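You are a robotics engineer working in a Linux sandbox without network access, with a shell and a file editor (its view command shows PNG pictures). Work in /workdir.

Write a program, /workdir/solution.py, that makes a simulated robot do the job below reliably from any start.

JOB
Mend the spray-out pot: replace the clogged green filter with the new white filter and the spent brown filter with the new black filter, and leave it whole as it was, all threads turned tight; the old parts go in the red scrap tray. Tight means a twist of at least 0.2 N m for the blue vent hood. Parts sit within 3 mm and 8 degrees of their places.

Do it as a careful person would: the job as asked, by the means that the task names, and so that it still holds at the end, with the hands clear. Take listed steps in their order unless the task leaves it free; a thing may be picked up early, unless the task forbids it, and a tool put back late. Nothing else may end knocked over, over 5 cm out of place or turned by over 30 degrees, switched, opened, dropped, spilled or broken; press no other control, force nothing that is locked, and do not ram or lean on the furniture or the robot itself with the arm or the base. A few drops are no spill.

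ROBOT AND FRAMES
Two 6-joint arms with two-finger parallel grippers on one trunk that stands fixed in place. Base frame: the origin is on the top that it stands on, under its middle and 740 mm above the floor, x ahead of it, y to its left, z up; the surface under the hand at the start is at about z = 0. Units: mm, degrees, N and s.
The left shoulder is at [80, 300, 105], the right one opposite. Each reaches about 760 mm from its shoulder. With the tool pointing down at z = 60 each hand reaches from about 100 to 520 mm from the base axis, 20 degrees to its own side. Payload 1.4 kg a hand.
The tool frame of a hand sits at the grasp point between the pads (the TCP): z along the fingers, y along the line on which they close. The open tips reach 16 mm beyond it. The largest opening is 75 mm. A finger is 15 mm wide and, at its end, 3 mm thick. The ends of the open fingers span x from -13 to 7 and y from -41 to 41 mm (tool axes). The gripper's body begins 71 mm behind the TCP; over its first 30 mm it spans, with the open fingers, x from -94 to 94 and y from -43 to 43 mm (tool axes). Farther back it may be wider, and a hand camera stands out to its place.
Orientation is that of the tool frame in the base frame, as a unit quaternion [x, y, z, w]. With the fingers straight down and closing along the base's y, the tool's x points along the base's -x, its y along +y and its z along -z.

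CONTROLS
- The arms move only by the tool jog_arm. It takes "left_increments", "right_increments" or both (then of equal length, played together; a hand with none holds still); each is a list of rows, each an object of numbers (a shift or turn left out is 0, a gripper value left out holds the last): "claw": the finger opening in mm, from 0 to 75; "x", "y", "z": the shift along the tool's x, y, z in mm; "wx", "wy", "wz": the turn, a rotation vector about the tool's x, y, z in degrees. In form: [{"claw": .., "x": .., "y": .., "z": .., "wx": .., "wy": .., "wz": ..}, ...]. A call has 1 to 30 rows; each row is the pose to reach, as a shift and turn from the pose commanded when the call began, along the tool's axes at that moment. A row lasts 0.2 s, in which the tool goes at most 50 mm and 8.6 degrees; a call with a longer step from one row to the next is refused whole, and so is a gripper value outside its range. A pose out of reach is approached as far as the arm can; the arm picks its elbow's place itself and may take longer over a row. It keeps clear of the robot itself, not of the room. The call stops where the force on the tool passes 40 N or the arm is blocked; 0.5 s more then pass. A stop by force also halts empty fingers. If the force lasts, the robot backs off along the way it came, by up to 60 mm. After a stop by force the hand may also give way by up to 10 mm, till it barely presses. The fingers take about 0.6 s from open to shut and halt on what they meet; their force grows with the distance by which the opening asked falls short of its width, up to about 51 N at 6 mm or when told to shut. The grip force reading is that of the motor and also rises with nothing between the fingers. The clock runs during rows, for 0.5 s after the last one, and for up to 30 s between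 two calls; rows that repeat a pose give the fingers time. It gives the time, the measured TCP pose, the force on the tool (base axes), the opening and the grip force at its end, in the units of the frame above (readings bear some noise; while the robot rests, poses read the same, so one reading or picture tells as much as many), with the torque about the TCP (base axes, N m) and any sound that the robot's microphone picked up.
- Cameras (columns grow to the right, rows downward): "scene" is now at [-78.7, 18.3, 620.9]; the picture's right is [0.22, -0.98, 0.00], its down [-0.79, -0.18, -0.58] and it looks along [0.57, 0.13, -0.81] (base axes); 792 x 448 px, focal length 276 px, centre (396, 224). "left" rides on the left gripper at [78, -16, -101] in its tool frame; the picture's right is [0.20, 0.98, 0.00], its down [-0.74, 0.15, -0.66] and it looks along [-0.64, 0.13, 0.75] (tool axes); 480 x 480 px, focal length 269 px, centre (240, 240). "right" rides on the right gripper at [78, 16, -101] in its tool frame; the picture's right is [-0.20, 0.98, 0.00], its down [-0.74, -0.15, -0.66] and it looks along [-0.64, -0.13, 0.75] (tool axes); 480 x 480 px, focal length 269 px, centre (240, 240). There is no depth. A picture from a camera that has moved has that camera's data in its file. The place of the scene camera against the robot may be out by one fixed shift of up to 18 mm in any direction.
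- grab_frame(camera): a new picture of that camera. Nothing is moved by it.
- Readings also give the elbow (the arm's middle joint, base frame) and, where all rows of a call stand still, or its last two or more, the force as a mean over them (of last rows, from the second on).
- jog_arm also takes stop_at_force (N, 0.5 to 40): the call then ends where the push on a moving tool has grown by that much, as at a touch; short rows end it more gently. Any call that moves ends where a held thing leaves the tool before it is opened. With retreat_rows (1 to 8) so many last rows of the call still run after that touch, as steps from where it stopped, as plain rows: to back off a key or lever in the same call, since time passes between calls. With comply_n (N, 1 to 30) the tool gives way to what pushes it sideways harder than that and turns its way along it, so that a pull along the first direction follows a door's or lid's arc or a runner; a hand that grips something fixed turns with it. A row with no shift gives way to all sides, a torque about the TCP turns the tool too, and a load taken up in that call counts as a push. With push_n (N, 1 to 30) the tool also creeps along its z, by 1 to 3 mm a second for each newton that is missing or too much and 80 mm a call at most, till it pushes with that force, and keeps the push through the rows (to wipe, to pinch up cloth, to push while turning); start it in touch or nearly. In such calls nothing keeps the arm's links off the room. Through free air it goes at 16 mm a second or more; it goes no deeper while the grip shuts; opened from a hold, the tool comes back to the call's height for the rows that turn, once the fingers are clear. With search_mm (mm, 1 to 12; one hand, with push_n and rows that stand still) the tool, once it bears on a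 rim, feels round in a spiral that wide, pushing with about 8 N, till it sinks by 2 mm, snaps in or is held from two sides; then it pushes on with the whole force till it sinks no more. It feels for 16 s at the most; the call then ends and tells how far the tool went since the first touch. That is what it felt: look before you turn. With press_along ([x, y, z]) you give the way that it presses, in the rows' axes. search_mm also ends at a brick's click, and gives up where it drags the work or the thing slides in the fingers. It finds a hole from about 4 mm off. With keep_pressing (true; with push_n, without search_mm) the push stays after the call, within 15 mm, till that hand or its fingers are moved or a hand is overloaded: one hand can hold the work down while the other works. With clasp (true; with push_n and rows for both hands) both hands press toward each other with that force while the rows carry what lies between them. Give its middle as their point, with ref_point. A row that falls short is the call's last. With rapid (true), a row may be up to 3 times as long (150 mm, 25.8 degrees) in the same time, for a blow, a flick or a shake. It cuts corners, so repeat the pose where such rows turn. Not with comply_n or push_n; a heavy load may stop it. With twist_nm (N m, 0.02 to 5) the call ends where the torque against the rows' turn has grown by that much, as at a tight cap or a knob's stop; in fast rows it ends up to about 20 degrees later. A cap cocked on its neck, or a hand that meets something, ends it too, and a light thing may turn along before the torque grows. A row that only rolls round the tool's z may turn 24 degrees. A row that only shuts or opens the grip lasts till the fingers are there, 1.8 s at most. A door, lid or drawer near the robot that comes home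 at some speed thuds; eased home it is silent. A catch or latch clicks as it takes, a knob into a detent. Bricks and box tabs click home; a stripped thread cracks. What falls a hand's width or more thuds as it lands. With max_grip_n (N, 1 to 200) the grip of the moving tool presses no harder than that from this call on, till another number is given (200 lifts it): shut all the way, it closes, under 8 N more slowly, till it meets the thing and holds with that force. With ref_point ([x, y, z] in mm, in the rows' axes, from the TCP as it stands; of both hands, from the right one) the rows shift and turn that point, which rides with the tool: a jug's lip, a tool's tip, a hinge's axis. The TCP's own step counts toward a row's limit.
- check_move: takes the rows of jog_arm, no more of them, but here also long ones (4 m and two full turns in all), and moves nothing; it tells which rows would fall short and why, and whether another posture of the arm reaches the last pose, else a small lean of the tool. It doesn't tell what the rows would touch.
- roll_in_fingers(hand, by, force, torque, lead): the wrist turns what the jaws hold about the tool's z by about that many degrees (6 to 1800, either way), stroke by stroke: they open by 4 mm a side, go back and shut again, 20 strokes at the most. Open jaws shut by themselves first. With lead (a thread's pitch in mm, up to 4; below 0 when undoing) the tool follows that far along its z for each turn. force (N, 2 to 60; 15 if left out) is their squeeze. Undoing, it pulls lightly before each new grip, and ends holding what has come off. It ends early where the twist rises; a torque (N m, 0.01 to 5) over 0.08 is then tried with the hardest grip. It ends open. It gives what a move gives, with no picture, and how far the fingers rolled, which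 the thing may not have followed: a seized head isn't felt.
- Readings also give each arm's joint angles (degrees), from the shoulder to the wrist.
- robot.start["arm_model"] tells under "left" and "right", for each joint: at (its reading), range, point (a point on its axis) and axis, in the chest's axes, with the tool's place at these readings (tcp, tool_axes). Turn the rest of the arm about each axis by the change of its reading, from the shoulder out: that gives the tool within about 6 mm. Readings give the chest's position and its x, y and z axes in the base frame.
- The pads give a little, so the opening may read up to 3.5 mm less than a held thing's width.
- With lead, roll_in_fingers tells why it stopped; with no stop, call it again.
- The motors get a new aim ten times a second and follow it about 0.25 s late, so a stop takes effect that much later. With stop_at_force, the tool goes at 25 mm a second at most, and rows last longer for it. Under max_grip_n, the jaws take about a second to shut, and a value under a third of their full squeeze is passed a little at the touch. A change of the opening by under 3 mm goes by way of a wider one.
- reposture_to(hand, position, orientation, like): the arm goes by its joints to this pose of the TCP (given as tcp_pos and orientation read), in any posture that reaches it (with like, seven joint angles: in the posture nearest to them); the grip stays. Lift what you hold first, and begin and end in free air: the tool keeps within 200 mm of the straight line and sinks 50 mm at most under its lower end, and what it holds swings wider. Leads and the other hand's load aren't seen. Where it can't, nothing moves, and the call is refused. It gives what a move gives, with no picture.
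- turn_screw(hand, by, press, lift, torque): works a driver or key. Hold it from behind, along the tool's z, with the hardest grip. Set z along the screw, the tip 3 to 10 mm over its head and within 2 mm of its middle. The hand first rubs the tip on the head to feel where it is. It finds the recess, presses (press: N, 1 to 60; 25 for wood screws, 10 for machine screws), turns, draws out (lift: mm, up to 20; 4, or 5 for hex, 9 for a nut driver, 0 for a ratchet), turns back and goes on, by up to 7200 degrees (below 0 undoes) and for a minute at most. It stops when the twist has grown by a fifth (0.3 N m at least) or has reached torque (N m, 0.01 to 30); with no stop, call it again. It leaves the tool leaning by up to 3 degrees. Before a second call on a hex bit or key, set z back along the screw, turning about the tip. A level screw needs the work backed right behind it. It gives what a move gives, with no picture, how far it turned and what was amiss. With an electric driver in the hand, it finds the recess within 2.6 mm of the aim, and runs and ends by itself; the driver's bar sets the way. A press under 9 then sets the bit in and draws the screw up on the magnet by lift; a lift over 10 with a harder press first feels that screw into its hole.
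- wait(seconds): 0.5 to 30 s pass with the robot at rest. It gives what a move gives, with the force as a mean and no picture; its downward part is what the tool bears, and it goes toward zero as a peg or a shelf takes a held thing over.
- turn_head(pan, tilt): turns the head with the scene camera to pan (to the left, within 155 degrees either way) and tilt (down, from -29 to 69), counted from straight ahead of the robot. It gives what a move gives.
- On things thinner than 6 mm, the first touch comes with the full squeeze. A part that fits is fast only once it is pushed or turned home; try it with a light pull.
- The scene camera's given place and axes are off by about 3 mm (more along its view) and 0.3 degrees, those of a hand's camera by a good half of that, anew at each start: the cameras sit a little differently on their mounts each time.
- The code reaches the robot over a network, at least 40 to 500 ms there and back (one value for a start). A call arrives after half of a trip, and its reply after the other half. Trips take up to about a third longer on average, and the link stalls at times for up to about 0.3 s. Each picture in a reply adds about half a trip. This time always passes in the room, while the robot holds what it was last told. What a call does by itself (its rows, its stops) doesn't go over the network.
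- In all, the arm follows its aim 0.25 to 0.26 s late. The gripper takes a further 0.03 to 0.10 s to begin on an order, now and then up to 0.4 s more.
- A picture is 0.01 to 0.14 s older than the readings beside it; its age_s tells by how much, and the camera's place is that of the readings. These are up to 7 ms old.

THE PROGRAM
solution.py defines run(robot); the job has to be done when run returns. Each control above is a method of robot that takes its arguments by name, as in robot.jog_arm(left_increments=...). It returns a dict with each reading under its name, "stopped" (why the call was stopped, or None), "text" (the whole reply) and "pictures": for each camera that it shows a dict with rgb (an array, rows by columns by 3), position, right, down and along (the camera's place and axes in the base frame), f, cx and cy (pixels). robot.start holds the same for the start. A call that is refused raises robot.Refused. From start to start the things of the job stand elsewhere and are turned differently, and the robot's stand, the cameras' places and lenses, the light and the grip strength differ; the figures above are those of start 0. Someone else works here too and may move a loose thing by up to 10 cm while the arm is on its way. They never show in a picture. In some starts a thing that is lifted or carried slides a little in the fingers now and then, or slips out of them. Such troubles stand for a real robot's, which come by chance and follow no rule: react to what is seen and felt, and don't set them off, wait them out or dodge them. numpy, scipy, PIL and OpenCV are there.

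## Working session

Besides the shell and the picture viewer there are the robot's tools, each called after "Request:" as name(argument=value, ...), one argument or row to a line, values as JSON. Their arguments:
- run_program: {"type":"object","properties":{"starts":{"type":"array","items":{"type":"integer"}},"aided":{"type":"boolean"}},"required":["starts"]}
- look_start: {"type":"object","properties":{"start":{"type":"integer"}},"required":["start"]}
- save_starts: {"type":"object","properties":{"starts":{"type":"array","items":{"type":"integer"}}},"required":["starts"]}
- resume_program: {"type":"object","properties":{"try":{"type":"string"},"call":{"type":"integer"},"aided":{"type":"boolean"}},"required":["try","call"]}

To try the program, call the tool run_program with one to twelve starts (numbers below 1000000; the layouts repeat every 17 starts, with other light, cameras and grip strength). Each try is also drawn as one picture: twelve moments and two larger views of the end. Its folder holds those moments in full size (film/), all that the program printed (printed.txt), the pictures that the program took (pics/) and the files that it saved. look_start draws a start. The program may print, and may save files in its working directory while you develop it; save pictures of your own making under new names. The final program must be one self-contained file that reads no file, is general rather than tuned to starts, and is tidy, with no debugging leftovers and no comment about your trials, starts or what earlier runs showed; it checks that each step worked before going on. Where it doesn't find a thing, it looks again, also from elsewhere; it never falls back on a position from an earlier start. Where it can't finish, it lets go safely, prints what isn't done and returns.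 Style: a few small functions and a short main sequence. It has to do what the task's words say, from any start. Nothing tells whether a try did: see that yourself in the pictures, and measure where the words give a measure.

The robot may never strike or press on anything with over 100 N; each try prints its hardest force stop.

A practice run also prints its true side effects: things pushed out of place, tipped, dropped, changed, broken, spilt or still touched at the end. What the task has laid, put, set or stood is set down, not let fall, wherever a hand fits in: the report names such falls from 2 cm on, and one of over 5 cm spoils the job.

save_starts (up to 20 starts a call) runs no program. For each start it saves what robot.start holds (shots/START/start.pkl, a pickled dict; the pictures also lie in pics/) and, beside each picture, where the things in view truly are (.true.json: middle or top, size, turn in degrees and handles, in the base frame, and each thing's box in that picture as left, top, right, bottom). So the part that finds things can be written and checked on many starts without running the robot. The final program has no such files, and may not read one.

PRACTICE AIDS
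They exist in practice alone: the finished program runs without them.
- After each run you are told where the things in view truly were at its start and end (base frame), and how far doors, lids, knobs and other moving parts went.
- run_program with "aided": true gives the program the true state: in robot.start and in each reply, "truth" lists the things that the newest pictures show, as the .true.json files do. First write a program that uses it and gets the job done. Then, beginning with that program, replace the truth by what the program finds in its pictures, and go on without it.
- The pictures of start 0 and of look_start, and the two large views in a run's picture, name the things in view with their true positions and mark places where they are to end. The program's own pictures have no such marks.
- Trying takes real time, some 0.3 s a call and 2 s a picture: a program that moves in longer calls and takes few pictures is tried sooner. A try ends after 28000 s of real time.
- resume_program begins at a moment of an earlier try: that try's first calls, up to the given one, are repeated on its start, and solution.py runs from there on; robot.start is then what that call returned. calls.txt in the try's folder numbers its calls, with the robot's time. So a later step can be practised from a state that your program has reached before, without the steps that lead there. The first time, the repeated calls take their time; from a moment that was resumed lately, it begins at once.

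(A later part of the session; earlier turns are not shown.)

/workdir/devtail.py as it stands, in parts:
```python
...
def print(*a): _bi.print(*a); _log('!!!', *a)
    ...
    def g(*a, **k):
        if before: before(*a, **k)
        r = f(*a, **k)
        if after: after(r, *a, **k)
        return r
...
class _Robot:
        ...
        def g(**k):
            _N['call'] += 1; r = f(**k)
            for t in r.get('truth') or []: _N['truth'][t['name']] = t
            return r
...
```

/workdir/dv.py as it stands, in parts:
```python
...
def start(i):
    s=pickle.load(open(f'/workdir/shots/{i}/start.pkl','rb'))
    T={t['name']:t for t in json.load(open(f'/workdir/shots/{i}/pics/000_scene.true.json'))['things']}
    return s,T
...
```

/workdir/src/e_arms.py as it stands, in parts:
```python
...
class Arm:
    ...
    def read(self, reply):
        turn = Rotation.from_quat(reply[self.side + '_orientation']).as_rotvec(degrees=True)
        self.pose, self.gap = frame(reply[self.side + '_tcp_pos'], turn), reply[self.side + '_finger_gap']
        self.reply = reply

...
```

```bash
cd /workdir; cat devtail.py dv.py ll.sh lo.sh ovs.py exp4.py t_off.py t_plan.py t_chk2.py; ls runs
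```

```text
# ================= DEV TAIL =================
import sys as _sys, time as _time, pickle as _pickle, os as _os, builtins as _bi, traceback as _tb
_sys.path.insert(0, '/workdir')
from dv import overlay as _overlay
np.set_printoptions(precision=1, suppress=True, linewidth=220)
_L = open('log.txt', 'w'); _T0 = _time.time(); _N = {'call': 0, 'view': -1, 'truth': {}}
_os.makedirs('ov', exist_ok=True)
def _log(*a): _bi.print(*a, file=_L, flush=True)
def print(*a): _bi.print(*a); _log('!!!', *a)
def _wrap(owner, name, after=None, before=None):
    f = owner[name] if isinstance(owner, dict) else getattr(owner, name)
    def g(*a, **k):
        if before: before(*a, **k)
        r = f(*a, **k)
        if after: after(r, *a, **k)
        return r
    if isinstance(owner, dict): owner[name] = g
    else: setattr(owner, name, g)
class _Robot:
    def __init__(s, r): s.r = r; s.start = r.start; s.Refused = r.Refused
    def __getattr__(s, n):
        f = getattr(s.r, n)
        def g(**k):
            _N['call'] += 1; r = f(**k)
            for t in r.get('truth') or []: _N['truth'][t['name']] = t
            return r
        return g
def _pp(p): return 'None' if p is None else f"{p[:3,3]} t{turn_of(unspun(p))[:2]} h{heading_of(p[:,0]):.0f}"
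def _sent(r, arm, poses, claws, **o):
    R = arm.reply; h = arm.side
    _log(f"  #{_N['call']} t{R['t']:.0f} {h[0]} n{len(poses)} claw={claws} { {k:v for k,v in o.items() if k!='press_along'} or ''} p{arm.pose[:3,3]} e{arm.pose[:3,3]-poses[-1][:3,3]} r{turn_of(arm.pose@inv(poses[-1]))} F{R[h+'_wrist_force']} T{R[h+'_ft_torque']} g{arm.gap}", R['stopped'] or '')
    extra = [l for l in R['text'].split('\n') if not l.startswith(('t:', 'left_', 'right_', 'chest', 'head pan', 'truth', 'left joints', 'right joints', 'stopped in')) and l.strip()]
    if extra: _log('      TEXT', ' | '.join(extra)[:400])
_wrap(Arm, 'send', _sent)
def _viewed(r, v, pic, shift=(0, 0, 0)):
    _N['view'] += 1; v.n = _N['view']; v.items = []; v.txt = f'{v.n} '; v.pic = pic; v.shift = shift
_wrap(View, '__init__', _viewed)
_TN = {'hood': 'blue vent hood', 'pot': 'spray-out pot', 'green filter': 'clogged green filter', 'brown filter': 'spent brown filter', 'scrap tray': 'red scrap tray'}
def _note(v, th, pose, m, tag=''):
    t = _N['truth'].get(_TN.get(th.name, th.name)); e = ''
    if t and 'centre' in t: e = f"true {t['centre']} yaw {t['yaw']} tilt {t['tilt']}"
    if isinstance(th, Filter) and pose is not None: e += f" tones {np.round(100*th.tones_at(v,pose))} rim {100*th.tones_at(v,pose,22)[0]:.0f}"
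    _log(f"    v{v.n} #{_N['call']} {tag}{th.name} m={m:.2f} {_pp(pose)} {e}")
    sh = getattr(th, 'shape', None)
    if isinstance(th, Pot): sh = HOODED_POT if th.holds(th.hood) else OPEN_POTS[len(th.parts)]
    if isinstance(th, Leaflet): sh = LEAFLET
    if isinstance(th, Tray): sh = Shape(lines=chain([(85,70,20),(-85,70,20),(-85,-70,20),(85,-70,20),(85,70,20)], ANY))
    if sh is not None and pose is not None: v.items.append((sh, pose))
    v.txt += f"{tag}{th.name[:5]} {m:.2f} "
    cv2.imwrite(f'ov/{v.n:03d}.jpg', _overlay(v, v.items, 2, text=v.txt), [cv2.IMWRITE_JPEG_QUALITY, 85])
    _pickle.dump(dict(pic=v.pic, shift=v.shift, free=np.packbits(v.free), items=[p for _, p in v.items], txt=v.txt, truth=dict(_N['truth'])), open(f'ov/{v.n:03d}.pkl', 'wb'))
def _bo(r, scored):
    if isinstance(r[1], np.ndarray): _N['m'] = r[0]; _N['p'] = r[1]
_wrap(globals(), 'best_of', _bo)
_depth = [0]
def _see(cls):
    f = cls.__dict__['see']
    def g(s, v, radius):
        _N['m'] = -1; _depth[0] += 1
        try: r = f(s, v, radius)
        finally: _depth[0] -= 1
        if not (cls is Thing and isinstance(s, Pot)): _note(v, s, s.pose if r else None, _N['m'], '' if r else 'NO ')
        return r
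    cls.see = g
for _c in (Thing, Pot, Tray): _see(_c)
def _near(r, s, v, pose, radius):
    if _depth[0] == 0 and r[1] is not None: _note(v, s, r[1] if r[1] is not None else _N['p'], r[0], 'held ')
for _c in (Filter, Hood): _wrap(_c, 'near', _near)
_wrap(Arm, 'take', lambda r, arm, part, pose: _log(f"    held {part.name} at {apply(arm.held, part.grip_height*UP)-GRIP_POINT} lean {angle_between(arm.held[:3,2],-UP):.1f} side {arm.held[1,2]*57.3:.1f}"))
for _n in [n for n in ('survey','bring','pick_up','put_down','put_on_post','screw_on','unscrew','free_hands') if n in globals()]:
    _wrap(globals(), _n, before=lambda *a, _n=_n, **k: _log(f"== {_n} {[x.name for x in a if hasattr(x,'name')]} #{_N['call']} real {_time.time()-_T0:.0f}s cpu {_time.process_time():.0f}s"))
_wrap(globals(), 'choose_arm', lambda r, *a, **k: _log('   arm', r and (r.side, round(angle_between(r.held[:3,2], -UP)))))
_wrap(globals(), 'reach_over', lambda r, b, arm, *a, **k: _log('   heading', round(r), 'rel', round(r - heading_of(arm.pose[:3,3] - arm.base))))
_run = run
def run(robot):
    try: globals().get('dev_run', _run)(_Robot(robot))
    except Exception: _log(_tb.format_exc()); raise
    _log(f"end real {_time.time()-_T0:.0f}s cpu {_time.process_time():.0f}s")
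def _resumed(robot, on_pot, base=None):
    """a bench for a resumed try"""
    s = dict(robot.wait(seconds=0.5)); s['pictures'] = {c: robot.grab_frame(camera=c)['pictures'][c] for c in ('left', 'right', 'scene')}
    robot.start = s
    b = Bench(robot)
    if base is not None:
        class _R: start = _pickle.load(open(f'/workdir/shots/{base}/start.pkl', 'rb'))
        for a in b.arms: a.camera_shift = Arm(_R, a.side).camera_shift
    b.pot.parts = [getattr(b, n) for n in on_pot]
    return b
"""dev helpers on top of src"""
import sys,pickle,json,time,glob
import numpy as np
def load(parts='a-z',g=None):
    g={} if g is None else g
    for f in sorted(glob.glob(f'/workdir/src/[{parts}]_*.py')): exec(compile(open(f).read(),f,'exec'),g)
    return g
np.set_printoptions(precision=1,suppress=True,linewidth=200)
def start(i):
    s=pickle.load(open(f'/workdir/shots/{i}/start.pkl','rb'))
    T={t['name']:t for t in json.load(open(f'/workdir/shots/{i}/pics/000_scene.true.json'))['things']}
    return s,T
def overlay(view,items,scale=3,crop=None,gamma=.7,text=''):
    import cv2
    im=(255*(view.rgb/255)**gamma)[:,:,::-1].astype(np.uint8)
    im=np.where(view.free[...,None]>0,im,im//2+np.array([40,0,0],np.uint8))
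    im=cv2.resize(im,None,fx=scale,fy=scale,interpolation=cv2.INTER_CUBIC)
    for k,(shape,pose) in enumerate(items):
        for p in view.trace(shape,pose)[1]:
            if abs(p).max()<5000: cv2.circle(im,tuple(((p+.5)*scale*16-8).astype(int)),12,[(0,255,0),(0,0,255),(255,255,0),(255,0,255)][k%4],-1,cv2.LINE_AA,4)
    if crop is not None:
        x0,y0,x1,y1=(np.array(crop)*scale).astype(int); P=1000; im=np.pad(im,((P,P),(P,P),(0,0)))[y0+P:y1+P,x0+P:x1+P].copy()
    cv2.putText(im,text,(4,14),0,.45,(0,255,255),1)
    return im
def sheet(ims,nc,out='/workdir/pics/z.png'):
    import cv2
    H=max(i.shape[0] for i in ims);W=max(i.shape[1] for i in ims)
    ims=[np.pad(i,((0,H-i.shape[0]),(0,W-i.shape[1]),(0,0))) for i in ims]
    while len(ims)%nc: ims.append(ims[0]*0)
    cv2.imwrite(out,np.vstack([np.hstack(ims[k:k+nc]) for k in range(0,len(ims),nc)]))
def logged(run,n,View,masked=True):
    run=glob.glob(f'/workdir/runs/{run}*')[0]
    d=pickle.load(open(f'{run}/ov/{n:03d}.pkl','rb')); v=View(d['pic'],d['shift'])
    if masked: v.free=np.unpackbits(d['free'])[:v.free.size].reshape(v.free.shape)
    return v,d
#!/bin/bash
# ll.sh run [width]: compact log with calls
cat /workdir/runs/$1*/log.txt | sed -E 's/ true \[/ T[/; s/\.0([],])/\1/g; s/ +/ /g; s/claw=None//; s/ real.*//; s/ filter//; s/ r\[[^]]*\]//; s/\[ /[/g; s/, /,/g; s/.push_n./P/' | cut -c1-${2:-130}
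#!/bin/bash
# lo.sh run : compact log without calls
grep -v '^  #' /workdir/runs/$1*/log.txt | sed -E 's/ true \[/ T[/; s/\.0([],])/\1/g; s/ +/ /g; s/ real.*//; s/ filter//' | cut -c1-${2:-130}
import sys,cv2,numpy as np
from dv import sheet
# ovs.py run ncols scale crop(480 units) idx...
run,nc,sc=sys.argv[1],int(sys.argv[2]),float(sys.argv[3]); c=[2*int(x) for x in sys.argv[4].split(',')]
import glob
run=glob.glob(f'/workdir/runs/{run}*')[0]; ims=[]
for i in map(int,sys.argv[5:]):
    im=cv2.imread(f'{run}/ov/{i:03d}.jpg'); head=im[:20,:500].copy()
    if im.shape[1]>1000: im=im[:,312:1272]
    im=cv2.resize(im[c[1]:c[3],c[0]:c[2]],None,fx=sc/2,fy=sc/2,interpolation=cv2.INTER_AREA if sc<2 else cv2.INTER_CUBIC)
    w=min(im.shape[1],300); im[:20,:w]=head[:,:w]; ims.append(im)
sheet(ims,nc)
def dev_run(robot):
    b=Bench(robot); b.park(*b.arms); arm=b.arms[0]; out=[]
    def check(arm,poses):
        steps=inv(arm.pose)@poses
        rows=[dict(zip(('x','y','z','wx','wy','wz'),row)) for row in np.c_[steps[:,:3,3],turn_of(steps)].tolist()]
        return robot.check_move(**{arm.side+'_increments':rows})
    t0=_time.time()
    for r in (85,105,125,150,180):
      for lean in (0,12,24,36):
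        for rel in (-120,-105,-90,-60,-30,0,30,60,90,105,120):
            place=frame(arm.base*[1,1,0])@spin(-25)@frame((r,0,0))
            T=tool_for(place,-25+rel,hold(b.black,lean))
            R=check(arm,np.array([frame(70*unit(place[:3,3]*[1,1,0]-arm.base*[1,1,0])+65*UP)@T,rise(55)@T,T]))
            out.append(('l',r,lean,rel,T,R['text']))
            if len(out)<4: _log({k:v for k,v in R.items()})
    _log('time',_time.time()-t0)
    arm=b.arms[1]
    for x,y in ((153,256),(127,208),(200,200),(250,200),(300,200),(200,150),(150,150),(100,150),(60,100),(60,50),(60,0),(100,0),(30,-100),(300,300)):
      for lean in (20,32):
        for rel in (-60,0,60):
            place=frame((x,y,0)); T=tool_for(place,heading_of(place[:3,3]-arm.base)+rel,hold(b.black,lean))
            R=check(arm,np.array([frame((0,-100,80))@T,rise(55)@T,T])); out.append(('r',(x,y),lean,rel,T,R['text']))
    _pickle.dump((out,[a.pose for a in b.arms]),open('chk.pkl','wb'))
from dv import *
from scipy.optimize import least_squares
import re
load('a-e',globals())
def tool_of(pic,side,s0):
    p0=s0['pictures'][side]; T0=frame(s0[side+'_tcp_pos'],Rotation.from_quat(s0[side+'_orientation']).as_rotvec(degrees=True))
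    return View(pic).pose@inv(inv(T0)@View(p0).pose)
class R: pass
for run in sys.argv[1:]:
    n=int(run.split('start')[1]); s0,_=start(n); r=R(); r.start=s0
    arms={s:Arm(r,s) for s in ('left','right')}; data={'left':[],'right':[]}; side=None
    for line in open(f'runs/{run}/log.txt'):
        m=re.match(r'  #\d+ t\d+ (l|r) ',line)
        if m: side='left' if m[1]=='l' else 'right'
        m=re.match(r'    v(\d+) #\d+ (held )?(hood|\w+ filter|pot) m=([\d.]+) \[',line)
        if not m or not side or float(m[4])<.45: continue
        d=pickle.load(open(f'runs/{run}/ov/{int(m[1]):03d}.pkl','rb'))
        if d['pic']['rgb'].shape[1]!=480: continue
        nums=[float(x) for x in re.findall(r'-?\d+\.?\d*',line.split('m=')[1])]
        P=upright(nums[1:4],apply(frame(turn=nums[4:6]+[0]),UP)); 
        if 'true' not in line: continue
        c=np.array(nums[7:10]); T=tool_of(d['pic'],side,s0)
        if m[3]=='pot':
            yaw=nums[10]; c=np.r_[c[:2]+38*np.array([np.cos(np.radians(yaw)),np.sin(np.radians(yaw))]),106]; h=0
        else: h=23 if m[3]=='hood' else 8
        data[side].append((T,inv(T)@P@rise(h),c,m[3] in('pot','hood') and not m[2],m[3]))
    for side,D in data.items():
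        if len(D)<4: continue
        a=arms[side]; Q=a.joints(np.array([x[0] for x in D])); L=np.array([x[1] for x in D]); C=np.array([x[2] for x in D]); lev=np.array([x[3] for x in D])
        def errs(o):
            P=a.links(Q+o)[-1]@L; return P[:,:3,3]-C, 57.3*P[lev,:2,2]
        def rep(name,o):
            e,t=errs(o); print(f'  {name:6s}',o,'pos rms',np.sqrt((e**2).mean(0)),'max %.0f'%norm(e,axis=1).max(),'tilt rms %.1f'%np.sqrt((t**2).sum(1).mean()))
        print(run,side,len(D)); rep('raw',np.zeros(6))
        E=np.eye(6)[[3,4]]; rep('tilt',least_squares(lambda o:errs(o@E)[1].ravel(),np.zeros(2)).x@E)
        rep('all',least_squares(lambda o:np.r_[errs(o)[0].ravel(),3*errs(o)[1].ravel(),.5*o],np.zeros(6)).x)
from dv import *
load('a-f',globals())
class R: pass
def world(i):
    s,T=start(i); r=R(); r.start=s
    arms={h:Arm(r,h) for h in ('left','right')}
    W={}
    def tp(n,dz,yaw=0): t=T[n]; return frame(np.array(t['centre'])+dz*UP,(t['yaw']+yaw)*UP)
    hood=Hood(); hood.pose=tp('blue vent hood',-23)
    pot=Pot([],hood); pot.pose=frame(hood.pose[:3,3]+8*UP,T['spray-out pot']['yaw']*UP)
    leaf=Leaflet(); leaf.pose=tp('spray-out pot leaflet',-133,90)@frame((-96,0,0))
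    tray=Tray(); tray.pose=tp('red scrap tray',-11)
    F={}
    for n in ('white','black'):
        F[n]=Filter(n); F[n].pose=tp(n+' filter',-8) if n+' filter' in T else frame((250,380,0))
    return arms,hood,pot,leaf,tray,F
if __name__=='__main__':
  for i in range(17):
    arms,hood,pot,leaf,tray,F=world(i); o=f'{i:2d}'
    for h,a in arms.items():
        q=a.joints(a.pose[None]); 
        if i==0: print(q,a.reply[h+'_joint angles'],apart(a.links(q)[-1][0],a.pose))
    def obs(a,*skip):
        b=arms['left' if a.side=='right' else 'right']
        return np.vstack([HEAD_POLE,b.room(postures(b,[0],[200],[210],[25]),75)[0]]+[t.room(t.pose) for t in (pot,leaf,tray,*F.values()) if t not in skip])
    res=[]
    for a in arms.values():
        for lean in LEANS:
            hs,c=approach_costs(a,hood,hood.pose,hold(hood,lean),obs(a),[0,8])
            _,c2=approach_costs(a,hood,hood.pose,hold(hood,lean),obs(a),[0,25,55])
            w=ndimage.maximum_filter1d(c,7,mode='constant',cval=99)+c2
            res.append((w.min()+((lean-20)/20)**2,a.side,lean,HEADINGS[w.argmin()]))
    o+=' hood %.1f %s %d %d'%min(res)
    for n,f,z,src,dst in (('green',Filter('green'),0,pot.pose,tray.pose@frame((33,0,4))),('white',F['white'],0,F['white'].pose,pot.pose),('black',F['black'],0,F['black'].pose,pot.pose@rise(16))):
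        res=[]
        for a in arms.values():
            for lean in LEANS:
                _,c=approach_costs(a,f,src,hold(f,lean),obs(a,f),[0,25,55]); _,d=approach_costs(a,f,dst,hold(f,lean),obs(a,f),[0,25,55])
                res.append((c.min()+d.min()+((lean-20)/20)**2,a.side,lean,HEADINGS[c.argmin()],c.min(),HEADINGS[d.argmin()],d.min()))
        o+=f' | {n} '+'%.1f %s %d (%d %.1f, %d %.1f)'%min(res)
    print(o)
from t_chk import *
class R: start=start(13)[0]
A={'l':Arm(R,'left'),'r':Arm(R,'right')}
hit={'lB':[],'rB':[],'rA':[]}; ok={'l':[],'r':[]}
for s,r,lean,rel,T,t in out:
    a=A[s]; c=code(t)
    if s=='l':
        d=unit(apply(spin(-25),AHEAD)); rows=[frame(70*d+65*UP)@T,rise(55)@T,T]
    else: rows=[frame((0,-100,80))@T,rise(55)@T,T]
    if c=='ok': ok[s]+= [rows[1],rise(25)@T,rows[2]]; continue
    m=re.match(r'([AaBb])([*_])(\d+)',c)
    if m:
        k=1 if m[2]=='*' else 2; hit[s+m[1].upper()].append(frame(float(m[3])*unit((rows[k-1]-rows[k])[:3,3]))@rows[k])
def clear(a,poses,obs):
    room=a.room(a.joints(np.array(poses)),75)[:,6:]
    d=norm(room[:,:,None,:3]-obs[:,:3],axis=-1)-obs[:,3]-room[:,:,None,3]
    return d.min(axis=(1,2)),d.min(axis=2).argmin(axis=1),d.min(axis=1).argmin(axis=1)
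def own(a,poses):
    room=a.room(a.joints(np.array(poses)),75)
    d=norm(room[:,10:,None,:3]-room[:,None,:6,:3],axis=-1)-42-room[:,10:,None,3]; return d.min(axis=(1,2))
if __name__=='__main__':
  a=A['l']; best=[]
  for top in range(60,140,10):
    for dx in (0,10,20):
      obs=balls(np.linspace((60+dx,300,20),(60+dx,300,top),6),0)
      h=clear(a,hit['lB'],obs)[0]; o=clear(a,ok['l'],obs)[0]; best.append((h.std(),top,dx,h.mean(),h.min(),h.max(),o.min()))
  print(np.array(sorted(best)[:4]))
  _,top,dx=sorted(best)[0][:3]; h,i,j=clear(a,hit['lB'],balls(np.linspace((60+dx,300,20),(60+dx,300,top),6),0))
  for k in np.unique(i): print('ball',k,len(h[i==k]),h[i==k].min().round(),h[i==k].mean().round(),h[i==k].max().round())
  print('own at hits',np.percentile(own(a,hit['lB']),[0,25,50,75,100]),'ok',own(a,ok['l']).min())
  a=A['r']; l=A['l']; lo=l.room(l.joints(P[0][None]),75)[0]
  print('pole hits',*clear(a,hit['rB'],HEAD_POLE),'ok',np.sort(clear(a,ok['r'],HEAD_POLE)[0])[:5],sep='\n')
  print('arm hits',*clear(a,hit['rA'],lo),'ok',np.sort(clear(a,ok['r'],lo)[0])[:5],sep='\n')
002_start0
003_start0
003_start1
003_start17
004_start0
005_start0
006_start0
007_start0
008_start0
010_start0
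011_start0
012_start0
013_start0
014_start13
014_start14
014_start16
014_start2
015_start13
```

View /workdir/start0/pics/000_scene.png

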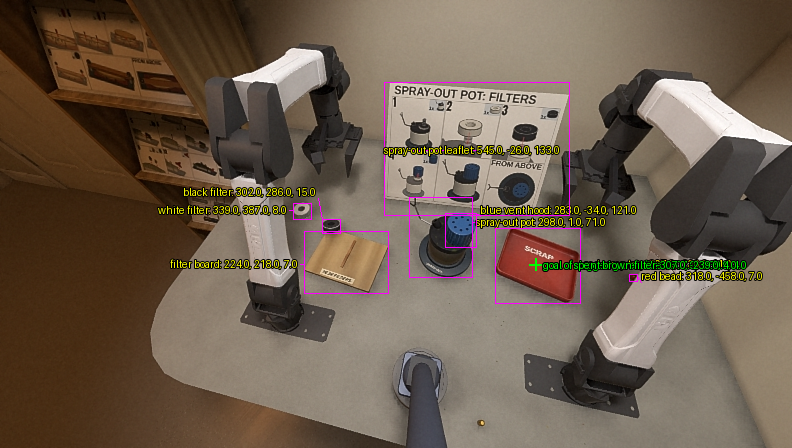

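```bash
cd /workdir; cat t_chk.py; ./lo.sh 014_start14 150 | head -150
```

```text
from dv import *
import re
load('a-f',globals())
out,P=pickle.load(open('runs/015_start13/chk.pkl','rb'))
def code(t):
    if 'every row' in t: return 'ok'
    last='3 (' in t; s=re.search(r'short by ([\d.]+)',t)
    c='B' if "robot's body" in t else 'A' if 'other arm' in t else 'J'+re.search(r'joint (\d)',t)[1] if 'joint' in t else '?'
    if 'no clear posture' not in t: c=c.lower()
    return c+re.search(r'\(row (\d)',t)[1].translate(str.maketrans('123','^*_'))+str(round(float(s[1])))
if __name__=='__main__':
  key=None
  for o in out:
    k=o[:3] if o[0]=='l' else o[:2]
    if k!=key: print('\n',*k,end=': '); key=k
    print(f'{code(o[5]):>6}',end=' ')
  print(); print([p[:3,3] for p in P])
== survey [] #0
 v2 #1 leaflet m=0.83 [463.4 77.7 9.1] t[ 0. -0.] h-0 
 v2 #1 hood m=0.74 [335.3 17.5 101.5] t[-1.2 -1.2] h14 T[334, 13, 121] yaw -53.0 tilt 0
 v2 #1 pot m=0.61 [335.2 17.6 105. ] t[-0.5 -0.1] h-58 T[312, 43, 71] yaw -53.0 tilt 0
 v2 #1 scrap tray m=-1.00 [ 225. -200. 0.] t[0. 0.] h76 T[226, -200, 11] yaw -105.0 tilt 0
 v2 #1 white m=0.73 [411.1 384.6 0.5] t[ 1.1 -0.1] h-0 T[409, 372, 8] yaw -150.0 tilt 0 tones [30. 4. -2.] rim 5
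 v2 #1 NO black m=0.24 None 
 v3 #4 leaflet m=0.91 [462.7 77.7 9.5] t[-0. 0.1] h-0 
 v3 #4 hood m=0.75 [332.3 18.1 104.8] t[-0.5 -1.1] h14 T[334, 13, 121] yaw -53.0 tilt 0
 v3 #4 pot m=0.65 [332.2 18.1 108.6] t[-0.5 -0.1] h-61 T[312, 43, 71] yaw -53.0 tilt 0
 v3 #4 scrap tray m=-1.00 [ 225. -200. 0.] t[0. 0.] h76 T[226, -200, 11] yaw -105.0 tilt 0
 v3 #4 white m=0.71 [413.6 386.8 -3. ] t[1.7 0.5] h0 T[409, 372, 8] yaw -150.0 tilt 0 tones [35. 4. -1.] rim 10
 v3 #4 black m=0.58 [237.5 468.1 7.8] t[-1.4 0. ] h-0 T[243, 460, 8] yaw 142.0 tilt 0 tones [-93. 5. 0.] rim -31
== bring ['hood'] #4
== pick_up ['hood', 'free spot'] #5
 arm ('right', 20)
 v5 #7 hood m=0.73 [332.2 17.8 102.7] t[2.7 1.3] h13 T[334, 13, 121] yaw -53.0 tilt 0
 v5 #7 pot m=0.53 [332.2 17.6 110.9] t[2.2 1.7] h-60 T[312, 43, 71] yaw -53.0 tilt 0
 heading 49 rel 0
 v6 #9 hood m=0.76 [333.2 16.4 103.5] t[2.8 1.2] h13 T[334, 13, 121] yaw -53.0 tilt 0
 v6 #9 pot m=0.52 [333.1 16.3 110. ] t[2.5 1.3] h-57 T[312, 43, 71] yaw -53.0 tilt 0
 v7 #11 hood m=0.74 [333.8 16. 103.6] t[2.8 1.1] h13 T[334, 13, 121] yaw -53.0 tilt 0
 v7 #11 pot m=0.45 [333.7 15.6 110.9] t[2.9 1.3] h-56 T[312, 43, 71] yaw -53.0 tilt 0
== unscrew [] #11
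 v8 #13 hood m=0.74 [333.5 15.9 103.6] t[2.8 1.2] h13 T[334, 13, 121] yaw -53.0 tilt 0
 v9 #15 hood m=0.72 [333.1 15.1 103.3] t[2.2 1.4] h13 T[334, 13, 121] yaw -53.0 tilt 0
 v10 #17 hood m=0.65 [332.8 17. 103.1] t[2.9 0.5] h13 T[334, 13, 121] yaw -53.0 tilt 0
 v11 #19 hood m=0.66 [332.8 17.2 103.4] t[2.8 0.4] h13 T[334, 13, 121] yaw -53.0 tilt 0
 v12 #26 hood m=0.66 [332.9 17.1 103.4] t[2.6 0.5] h12 T[334, 13, 122] yaw 36.0 tilt 0
 v13 #32 hood m=0.71 [332.7 17. 104. ] t[2.5 0.5] h11 T[334, 13, 123] yaw 125.0 tilt 0
 v14 #38 hood m=0.69 [333.4 16. 105.2] t[2.6 0.5] h11 T[335, 12, 124] yaw -145.0 tilt 0
 v15 #44 hood m=0.69 [334. 13.6 105.5] t[2.7 0.5] h11 T[335, 10, 124] yaw -56.0 tilt 0
 v16 #46 hood m=0.69 [335.2 12.2 106. ] t[2.6 0.4] h10 T[335, 10, 124] yaw -56.0 tilt 0
 v17 #48 hood m=0.70 [335.7 12. 106. ] t[2.6 0.5] h10 T[335, 10, 124] yaw -56.0 tilt 0
 v18 #54 hood m=0.71 [334.7 11. 106.3] t[2.6 0.4] h10 T[336, 7, 125] yaw 34.0 tilt 0
 v19 #60 hood m=0.72 [334.7 9.8 107.1] t[2.6 0.4] h10 T[336, 6, 126] yaw 124.0 tilt 0
 v20 #66 hood m=0.73 [335.6 9.1 107.6] t[2.6 0.5] h10 T[336, 6, 126] yaw -146.0 tilt 0
 v21 #72 hood m=0.74 [335.1 9.5 108.4] t[2.4 0.5] h9 T[336, 6, 127] yaw -57.0 tilt 0
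 v22 #78 hood m=0.73 [335.1 9.4 108.4] t[2.6 0.5] h10 T[336, 6, 127] yaw 33.0 tilt 0
 v23 #81 hood m=0.82 [336.4 8.6 109. ] t[2.7 1.4] h9 T[337, 6, 127] yaw 78.0 tilt 0
 v23 #81 pot m=0.52 [336.4 8.6 110.9] t[2.7 1.3] h-44 T[309, 32, 71] yaw -44.0 tilt 0
 held hood at [-0. -0. 0.] lean 20.0 side -0.0
 v24 #83 held hood m=0.72 [336.6 8.4 133.1] t[2.7 1.2] h54 T[338, 7, 151] yaw 78.0 tilt 0
 held hood at [-0.7 -0.4 -0.7] lean 20.1 side -0.3
 v24 #83 pot m=0.63 [336.6 10.6 110.3] t[3.3 0.9] h-39 T[309, 32, 71] yaw -44.0 tilt 0
== put_down ['free spot'] #84
 v25 #86 held hood m=0.72 [109.4 -72.9 64.9] t[ 2.9 -0. ] h82 T[113, -77, 83] yaw 106.0 tilt 3
 held hood at [-0.1 -1.2 0.5] lean 17.8 side -0.4
 heading 77 rel 0
 v26 #91 hood m=0.70 [106.3 -72.7 5.5] t[2.2 2.2] h82 T[113, -79, 23] yaw 106.0 tilt 0
== bring ['brown', 'scrap tray'] #91
== pick_up ['brown', 'scrap tray'] #91
 arm ('right', 20)
 v27 #93 pot m=0.55 [336. 13.5 110.6] t[3. 0.7] h-35 T[309, 32, 71] yaw -44.0 tilt 0
 heading 48 rel 0
 v28 #95 pot m=0.51 [334.6 9.9 113.7] t[2.4 1.4] h-48 T[309, 32, 71] yaw -44.0 tilt 0
 v29 #97 pot m=0.56 [336.8 8.9 112.1] t[3. 1.] h-40 T[309, 32, 71] yaw -44.0 tilt 0
 v30 #99 pot m=0.57 [337.1 8.9 111.6] t[2.9 1. ] h-40 T[309, 32, 71] yaw -44.0 tilt 0
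 held brown at [0. 0. 0.] lean 20.0 side 0.0
== put_down ['scrap tray'] #101
 v31 #103 held brown m=0.71 [ 229.6 -167.7 65.2] t[-0.5 1.6] h38 T[231, -170, 71] yaw -58.0 tilt 3 tones [-200. 68. -62.] rim -99
 held brown at [ 2.2 -0.4 1.1] lean 21.1 side -0.2
 v31 #103 scrap tray m=-1.00 [ 227.5 -190. 0. ] t[0. 0.] h72 T[226, -200, 11] yaw -105.0 tilt 0
 heading 38 rel 0
 v32 #108 brown m=0.66 [ 240.5 -150.7 5. ] t[1.9 1.4] h38 T[242, -157, 12] yaw -59.0 tilt 0 tones [-162. 62. -83.] rim -81
 v32 #108 scrap tray m=-1.00 [ 227.5 -187.5 0. ] t[0. 0.] h72 T[226, -200, 11] yaw -105.0 tilt 0
== bring ['green', 'scrap tray'] #108
== pick_up ['green', 'scrap tray'] #108
 arm ('right', 20)
 v33 #110 pot m=0.47 [335.6 10.4 112.9] t[2.8 1.7] h-47 T[309, 32, 71] yaw -44.0 tilt 0
 heading 18 rel -30
 v34 #112 pot m=0.46 [337.2 9.2 111.1] t[2.9 0.7] h-41 T[309, 32, 71] yaw -44.0 tilt 0
 v35 #114 pot m=0.49 [332.6 7.3 111.3] t[2.9 0.7] h-55 T[309, 32, 71] yaw -44.0 tilt 0
 v36 #116 pot m=0.48 [333.6 7.9 110.7] t[2.8 0.9] h-52 T[309, 32, 71] yaw -44.0 tilt 0
 held green at [ 0. -0. 0.] lean 20.0 side -0.0
== put_down ['scrap tray'] #118
 v37 #120 held green m=0.63 [ 216.6 -220.3 68.8] t[-1.2 0.8] h71 T[218, -222, 75] yaw 8.0 tilt 3 tones [-105. -12. -80.] rim -72
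 held green at [-1.6 -0.2 1.4] lean 20.9 side -0.0
 v37 #120 scrap tray m=-1.00 [ 222.5 -200. 0. ] t[0. 0.] h72 T[226, -200, 11] yaw -105.0 tilt 0
 heading 72 rel 46
 v38 #125 green m=0.60 [ 211.5 -232.3 4.4] t[1.2 1. ] h72 T[213, -237, 12] yaw 8.0 tilt 0 tones [-79. -4. -92.] rim -37
 v38 #125 scrap tray m=-1.00 [ 225. -197.5 0. ] t[0. 0.] h76 T[226, -200, 11] yaw -105.0 tilt 0
== bring ['white', 'pot'] #125
== pick_up ['white', 'pot'] #125
 arm ('left', 20)
 v39 #128 white m=0.73 [412.6 373.4 -0.6] t[ 1.1 -0.9] h-0 T[409, 372, 8] yaw -150.0 tilt 0 tones [55. -3. 8.] rim 26
 heading 14 rel 1
 v40 #130 white m=0.55 [411.8 372.4 0.4] t[ 1.2 -0.9] h-0 T[409, 372, 8] yaw -150.0 tilt 0 tones [-4. -1. 3.] rim -31
 v41 #132 white m=0.61 [412. 373.2 0.3] t[ 0.3 -1.1] h-0 T[409, 372, 8] yaw -150.0 tilt 0 tones [-86. 8. -15.] rim -36
 held white at [ 0. 0. -0.] lean 20.0 side -0.0
== put_down ['pot'] #134
 v42 #136 held white m=0.61 [336.2 6.3 174.9] t[-0.7 1.9] h-47 T[335, 8, 182] yaw 151.0 tilt 4 tones [ 6. -2. 6.] rim -11
 held white at [-2.1 1. 0.7] lean 18.8 side 3.3
 v42 #136 pot m=0.53 [335.2 3.4 108.8] t[-0.7 0.9] h-41 T[309, 32, 71] yaw -44.0 tilt 0
 heading -47 rel 0
== put_on_post ['white'] #136
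 v43 #138 held white m=0.60 [335.9 4.2 162.4] t[-0.3 1.2] h-47 T[336, 7, 169] yaw 152.0 tilt 4 tones [ 4. -2. 6.] rim -22
 held white at [-2.7 0.9 -0.3] lean 18.6 side 3.1
 v43 #138 pot m=0.54 [333.6 2.3 109.2] t[-1.7 1. ] h-43 T[309, 32, 71] yaw -44.0 tilt 0
 v44 #140 held white m=0.54 [333.7 5.3 150.6] t[-0.7 0.5] h-47 T[333, 8, 156] yaw 152.0 tilt 3 tones [ 3. -2. 6.] rim -31
 held white at [-1.3 0.6 -0.2] lean 18.9 side 2.3
 v44 #140 pot m=0.57 [334.6 3.3 110. ] t[-2.1 0.8] h-43 T[309, 32, 71] yaw -44.0 tilt 0
 v45 #145 white m=0.56 [332.9 3.5 110.3] t[1.9 0.9] h-46 T[336, 6, 114] yaw 152.0 tilt 0 tones [29. 0. 4.] rim 4
 v45 #145 pot m=0.57 [333.1 2.9 105.5] t[-1.9 -1.4] h-38 T[309, 32, 71] yaw -44.0 tilt 0
== bring ['black', 'pot'] #145
== pick_up ['black', 'pot'] #145
 arm ('left', 20)
 v46 #147 black m=0.72 [246. 463.2 2.6] t[-0.8 -0.5] h0 T[243, 460, 8] yaw 142.0 tilt 0 tones [-87. -2. 10.] rim 4
 heading 43 rel 0
 v47 #149 black m=0.64 [245. 463.1 2.4] t[-0.1 -0.5] h0 T[243, 460, 8] yaw 142.0 tilt 0 tones [-155. 1. 3.] rim -53
 v48 #151 black m=0.67 [244.4 463.4 2.2] t[-0. -0.6] h0 T[243, 460, 8] yaw 142.0 tilt 0 tones [-246. 14. -18.] rim -105
 held black at [ 0. -0. 0.] lean 20.0 side -0.0
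== put_down ['pot'] #153
 v49 #155 held black m=0.71 [331.7 5.4 189.4] t[-2.4 -0.9] h-47 T[332, 6, 194] yaw 52.0 tilt 2 tones [-123. -4. 13.] rim -40
 held black at [ 1.3 0.5 -0.4] lean 20.0 side 0.7
 v49 #155 pot m=0.59 [335.3 2. 110.2] t[-3.8 -1.3] h-46 T[309, 32, 71] yaw -44.0 tilt 0
 heading -47 rel 0
== put_on_post ['black'] #155
 v50 #157 held black m=0.73 [332.6 5.9 160.1] t[-3.2 -1.1] h-48 T[333, 7, 164] yaw 52.0 tilt 3 tones [-122. -4. 11.] rim -47
 held black at [ 1.6 0.7 -0.2] lean 20.3 side 0.7
 v50 #157 pot m=0.56 [334.3 3.8 114.1] t[-4.4 -2.3] h-43 T[309, 32, 71] yaw -44.0 tilt 0
 v51 #159 held black m=0.71 [332.6 6.7 155.9] t[-4.3 -2.3] h-47 T[333, 8, 160] yaw 52.0 tilt 4 tones [-121. -3. 12.] rim -45
 held black at [ 1.3 0.3 -0.4] lean 20.2 side 0.6
 v51 #159 pot m=0.57 [334.5 3.9 114.7] t[-4.5 -2.6] h-43 T[309, 32, 71] yaw -44.0 tilt 0
 v52 #164 black m=0.59 [334. 3.6 126.3] t[-1.3 1.5] h-47 T[337, 6, 130] yaw 53.0 tilt 0 tones [-99. -1. 8.] rim 3
 v52 #164 pot m=0.50 [333.8 1.9 112.4] t[-2.9 -1.6] h-44 T[309, 32, 71] yaw -44.0 tilt 0
== screw_on [] #164
== bring ['hood', 'pot'] #164
== pick_up ['hood', 'pot'] #164
 arm ('right', 24)
 v53 #167 hood m=0.70 [106. -72.7 5.8] t[2.3 2.5] h82 T[113, -79, 23] yaw 106.0 tilt 0
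 heading 78 rel 1
 v54 #169 hood m=0.71 [107.3 -73.6 5.6] t[2.3 2.6] h82 T[113, -79, 23] yaw 106.0 tilt 0
 v55 #171 hood m=0.72 [108. -74.2 5.9] t[2.3 2.5] h82 T[113, -79, 23] yaw 106.0 tilt 0
 held hood at [ 0. -0. -0.] lean 24.0 side -0.0
== put_down ['pot'] #173
 v56 #175 held hood m=0.73 [332.9 0.7 179.8] t[-2.9 -1.9] h52 T[332, 1, 198] yaw 75.0 tilt 6
 held hood at [-0.1 -0.6 -1.5] lean 24.2 side 0.1
 v56 #175 pot m=0.51 [338.1 14.5 118.2] t[1.4 1.9] h-24 T[309, 32, 71] yaw -44.0 tilt 0
 heading 48 rel 0
== put_on_post ['hood'] #175
 v57 #177 held hood m=0.71 [340.6 11.1 171.5] t[0.9 1.8] h51 T[341, 11, 190] yaw 75.0 tilt 2
 held hood at [-0.2 -0.7 -1.5] lean 24.0 side 0.1
 v57 #177 pot m=0.53 [338.4 13. 119.4] t[1.8 3.6] h-35 T[309, 32, 71] yaw -44.0 tilt 0
 v58 #179 held hood m=0.74 [340.4 11.8 158.6] t[1.8 4.1] h51 T[342, 11, 176] yaw 75.0 tilt 3
 held hood at [ 0. -0.5 -1.1] lean 24.1 side -0.0
 v58 #179 pot m=0.56 [336. 10.5 111.2] t[2.5 1.6] h-42 T[309, 32, 71] yaw -44.0 tilt 0
 v59 #181 held hood m=0.71 [336.5 10. 153.3] t[2.8 2.1] h52 T[338, 7, 171] yaw 75.0 tilt 1
 held hood at [ 0.6 -0.8 -1.3] lean 24.3 side -0.2
 v59 #181 pot m=0.57 [335.2 11.8 111.1] t[3. 1.3] h-40 T[309, 32, 71] yaw -44.0 tilt 0
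```

```bash
cd /workdir; grep -h TEXT runs/014_start*/log.txt | sed -E 's/[0-9.]+/N/g' | cut -c1-260 | sort | uniq -c | sort -rn | head -12; python - <<'E'
from dv import *
for i in range(17):
    s,T=start(i); o=f'{i:2d}'
    for n in ('blue vent hood','red scrap tray','filter board','white filter','black filter','spray-out pot leaflet'):
        if n in T:
            c=T[n]['centre']; o+=f" | {n.split()[0][:5]} {c[0]:.0f},{c[1]:.0f}"
            if 'filter' in n.split()[-1]: o+=f",{c[2]:.0f} r{np.hypot(c[0]-60,abs(c[1])-300):.0f}"
    print(o)
E
python t_chk.py | tail -16
```

```text
     25       TEXT right hand out of reach, approached as far as the arm can: row N (row N: the arm would meet the robot's body; short by N mm and N degrees)
     21       TEXT right hand out of reach, approached as far as the arm can: row N (row N: the arm would meet the other arm; short by N mm and N degrees)
      7       TEXT left hand out of reach, approached as far as the arm can: row N (row N: the arm would meet the robot's body; short by N mm and N degrees)
      5       TEXT right hand out of reach, approached as far as the arm can: row N (row N: the arm would meet the other arm; short by N mm and N degrees) | the right forearm leant on something, up to N N
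      4       TEXT right hand out of reach, approached as far as the arm can: row N (row N: the arm can't take that pose from this posture; short by N mm and N degrees)
      3       TEXT right hand out of reach, approached as far as the arm can: row N (row N: the arm would meet the robot's body; short by N mm and N degrees) | the right forearm leant on something, up to N N
      2       TEXT the right forearm leant on something, up to N N
      1       TEXT left hand out of reach, approached as far as the arm can: row N (row N: joint N at its end (N is at the shoulder); short by N mm and N degrees)
 0 | blue 283,-34 | red 307,-239 | filte 224,218 | white 339,387,8 r292 | black 302,286,15 r242 | spray 545,-26
 1 | blue 341,-6 | red 286,-233 | filte 282,234 | white 408,273,8 r349 | black 368,372,8 r316 | spray 548,23
 2 | blue 110,141 | red 169,-66 | filte 204,353 | white 372,370,8 r320 | black 259,294,17 r199 | spray 476,53
 3 | blue 175,-61 | red 236,-279 | filte 343,243 | white 302,336,15 r245 | black 337,82,8 r352 | spray 540,-119
 4 | blue 337,-48 | red 289,-247 | filte 301,190 | white 220,-6,8 r335 | black 272,343,8 r216 | spray 582,-57
 5 | blue 371,-87 | red 249,-275 | filte 215,265 | white 180,22,8 r303 | black 382,321,8 r323 | spray 574,14
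 6 | blue 208,-122 | red 266,-305 | filte 233,200 | white 199,104,13 r240 | black 340,14,8 r400 | spray 521,-38
 7 | blue 243,-8 | red 277,-256 | filte 241,226 | white 274,327,14 r216 | black 375,272,8 r316 | spray 562,36
 8 | blue 264,-51 | red 241,-248 | filte 296,224 | white 447,363,8 r392 | black 212,211,14 r176 | spray 543,-111
 9 | blue 202,-6 | red 260,-193 | filte 284,243 | white 364,232,13 r312 | black 207,251,14 r155 | spray 556,-18
10 | blue 318,-39 | red 311,-246 | filte 310,239 | white 180,211,8 r149 | black 364,150,15 r339 | spray 530,-30
11 | blue 160,-39 | red 226,-259 | filte 214,195 | white 354,174,8 r320 | black 164,228,17 r126 | spray 498,-149
12 | blue 225,-99 | red 266,-290 | filte 310,193 | white 308,275,17 r249 | black 121,116,8 r194 | spray 509,-86
13 | blue 231,-53 | red 280,-252 | filte 267,227 | white 403,388,8 r354 | black 153,256,8 r103 | spray 508,93
14 | blue 334,13 | red 226,-200 | filte 219,274 | white 409,372,8 r356 | spray 559,71
15 | blue 200,-74 | red 243,-289 | filte 249,262 | white 219,109,8 r249 | black 382,216,8 r333 | spray 527,-48
16 | blue 262,-125 | red 413,-321 | filte 103,110 | white 168,70,17 r254 | black 127,208,13 r114 | spray 439,78
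 l 180 36:  J4^23   J6^7     ok     ok   b_49   B*40   B_17     ok     ok   J6^9  J6^26 
 r (153, 256):   A*78   A*72   A*80   A*46   A*31  J4*31 
 r (127, 208):   A*13   A*22   A*24   A*15   B*14    A_7 
 r (200, 200):   a*21     ok   a*41   A*10     ok   A*21 
 r (250, 200):   A*60   A*44   A*51     ok   a_54   a*15 
 r (300, 200):   A*62   A*44  J4*65   A*59    a*6   ?*22 
 r (200, 150):     ok     ok     ok     ok     ok     ok 
 r (150, 150):     ok     ok     ok   b^14     ok     ok 
 r (100, 150):   B^51     ok     ok   B^57     ok     ok 
 r (60, 100):   b*95   B^24   b^20   b*92   b^24   b*92 
 r (60, 50):  B*103   B*94   B*71    B^4   B*92   B*42 
 r (60, 0):   B*61   B*65   B*22   B*68   B^61   B_46 
 r (100, 0):    B*6   B_28   B_24   B_14   B^47     ok 
 r (30, -100):   B^79   b^99  B^112  j4^82   B^92 j4^153 
 r (300, 300):  J4^67   ?^42  J4^64   A^51  A*104  J4^36 
[array([277.8, 299.5, 198.9]), array([ 281.8, -301.6,  201. ])]
```

```bash
cd /workdir; python - <<'E'
import re,glob,numpy as np
for f in sorted(glob.glob('runs/014*/log.txt')):
    L=open(f).read().split('\n'); E=[];S=[]
    for i,l in enumerate(L):
        m=re.match(r'  #(\d+).* e\[([^\]]*)\] r\[([^\]]*)\] F.* g[\d.]+ ?(.*)',l)
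        if not m or 'push_n' in l or m[4]: continue
        e=np.linalg.norm(np.array(m[2].split(),float)); r=np.linalg.norm(np.array(m[3].split(),float))
        (S if 'out of reach' in L[i+1] else E).append((e,r))
    E=np.array(E); print(f,len(E),np.percentile(E,[50,90,99,100],axis=0).round(1).T.tolist(),'short',np.round(S[:12]).tolist())
E
grep -h -A1 "stopped\|N$" runs/014_start2/log.txt | head -5 | cut -c1-250
```

```text
runs/014_start13/log.txt 121 [[1.5, 3.1, 8.2, 11.0], [0.4, 0.9, 2.1, 3.8]] short [[5.0, 1.0], [56.0, 5.0], [56.0, 5.0], [56.0, 5.0], [75.0, 5.0], [75.0, 5.0], [75.0, 5.0], [48.0, 8.0], [52.0, 1.0], [42.0, 6.0], [27.0, 0.0], [43.0, 7.0]]
runs/014_start14/log.txt 166 [[1.3, 3.1, 9.2, 9.6], [0.4, 0.8, 1.5, 1.8]] short []
runs/014_start16/log.txt 113 [[1.5, 3.9, 8.5, 11.0], [0.5, 1.1, 1.7, 1.8]] short [[16.0, 1.0], [56.0, 4.0], [55.0, 4.0], [55.0, 4.0], [69.0, 4.0], [68.0, 4.0], [68.0, 4.0], [55.0, 0.0], [13.0, 2.0], [20.0, 1.0], [19.0, 1.0], [19.0, 1.0]]
runs/014_start2/log.txt 119 [[1.2, 3.7, 44.6, 49.0], [0.5, 1.1, 15.7, 16.0]] short [[30.0, 4.0]]
```

```bash
cd /workdir; grep -n -B3 -A12 "slipped" runs/014_start2/log.txt | sed -E 's/ +/ /g' | cut -c1-230 | head -40; grep -h "^  #" runs/014*/log.txt | sed -E 's/.* g[0-9.]+ ?//' | sed -E 's/[0-9.]+/N/g' | sort | uniq -c
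```

```text
155- v35 #114 pot m=0.54 [ 91.7 103.6 122.4] t[-7.6 -0.8] h-152 true [141.0, 150.0, 71.0] yaw -157.0 tilt 0
156- #115 t240 l n2 claw=0 {'max_grip_n': 15} p[ 91.2 109.9 141. ] e[-0.2 0.3 -0.6] r[0.1 0.1 0.1] F[0.4, -0.2, -1.1] T[0.01, -0.03, -0.01] g42.2 
157- held green filter at [-0. 0. -0.] lean 20.0 side 0.0
158:!!! the green filter slipped out of the fingers
159-== free_hands [] #116 real 427s cpu 47s
160- #117 t244 l n2 claw=75 p[ 92.4 109.9 194.6] e[0.2 0.1 0. ] r[ 0.1 -0.1 0.1] F[-0.2, -0.4, -0.4] T[-0.01, -0.01, 0.0] g74.4 
161- #118 t246 l n4 claw=None p[ 92.1 108.8 225. ] e[-0.3 -1.1 0. ] r[-0.2 0.1 -0.3] F[-0.8, 1.3, -2.7] T[-0.05, 0.02, 0.01] g74.4 
162- #119 t250 l n17 claw=None p[278. 301.9 199.8] e[-2. 1.9 -0.2] r[-0.1 0.1 -0.1] F[-2.4, 0.0, -1.6] T[-0.02, 0.03, 0.03] g74.4 
163-== bring ['green filter', 'scrap tray'] #119 real 433s cpu 48s
164- v36 #120 NO green filter m=0.18 None true [107.0, 135.0, 114.0] yaw -166.0 tilt 0
165- v37 #121 NO green filter m=0.18 None true [107.0, 135.0, 114.0] yaw -166.0 tilt 0
166- #122 t256 l n5 claw=None p[260.9 392.5 201.4] e[ 1.5 -0.5 1.4] r[-0. -0.2 -0.1] F[2.0, 1.0, 2.1] T[0.02, -0.03, -0.11] g74.4 
167- v38 #123 NO green filter m=0.17 None true [107.0, 135.0, 114.0] yaw -166.0 tilt 0
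168- v39 #124 NO green filter m=0.18 None true [107.0, 135.0, 114.0] yaw -166.0 tilt 0
169- #125 t262 l n9 claw=None p[261.1 206.6 198.5] e[ 1.7 -0.4 -1.5] r[0.1 0.2 0.8] F[0.9, -1.2, 1.3] T[-0.03, -0.04, 0.04] g74.4 
170- v40 #126 NO green filter m=0.15 None true [107.0, 135.0, 114.0] yaw -166.0 tilt 0
    626 
      2 stopped in row N (left hand): the torque grew by the amount asked; the commanded pose is now the measured one
```

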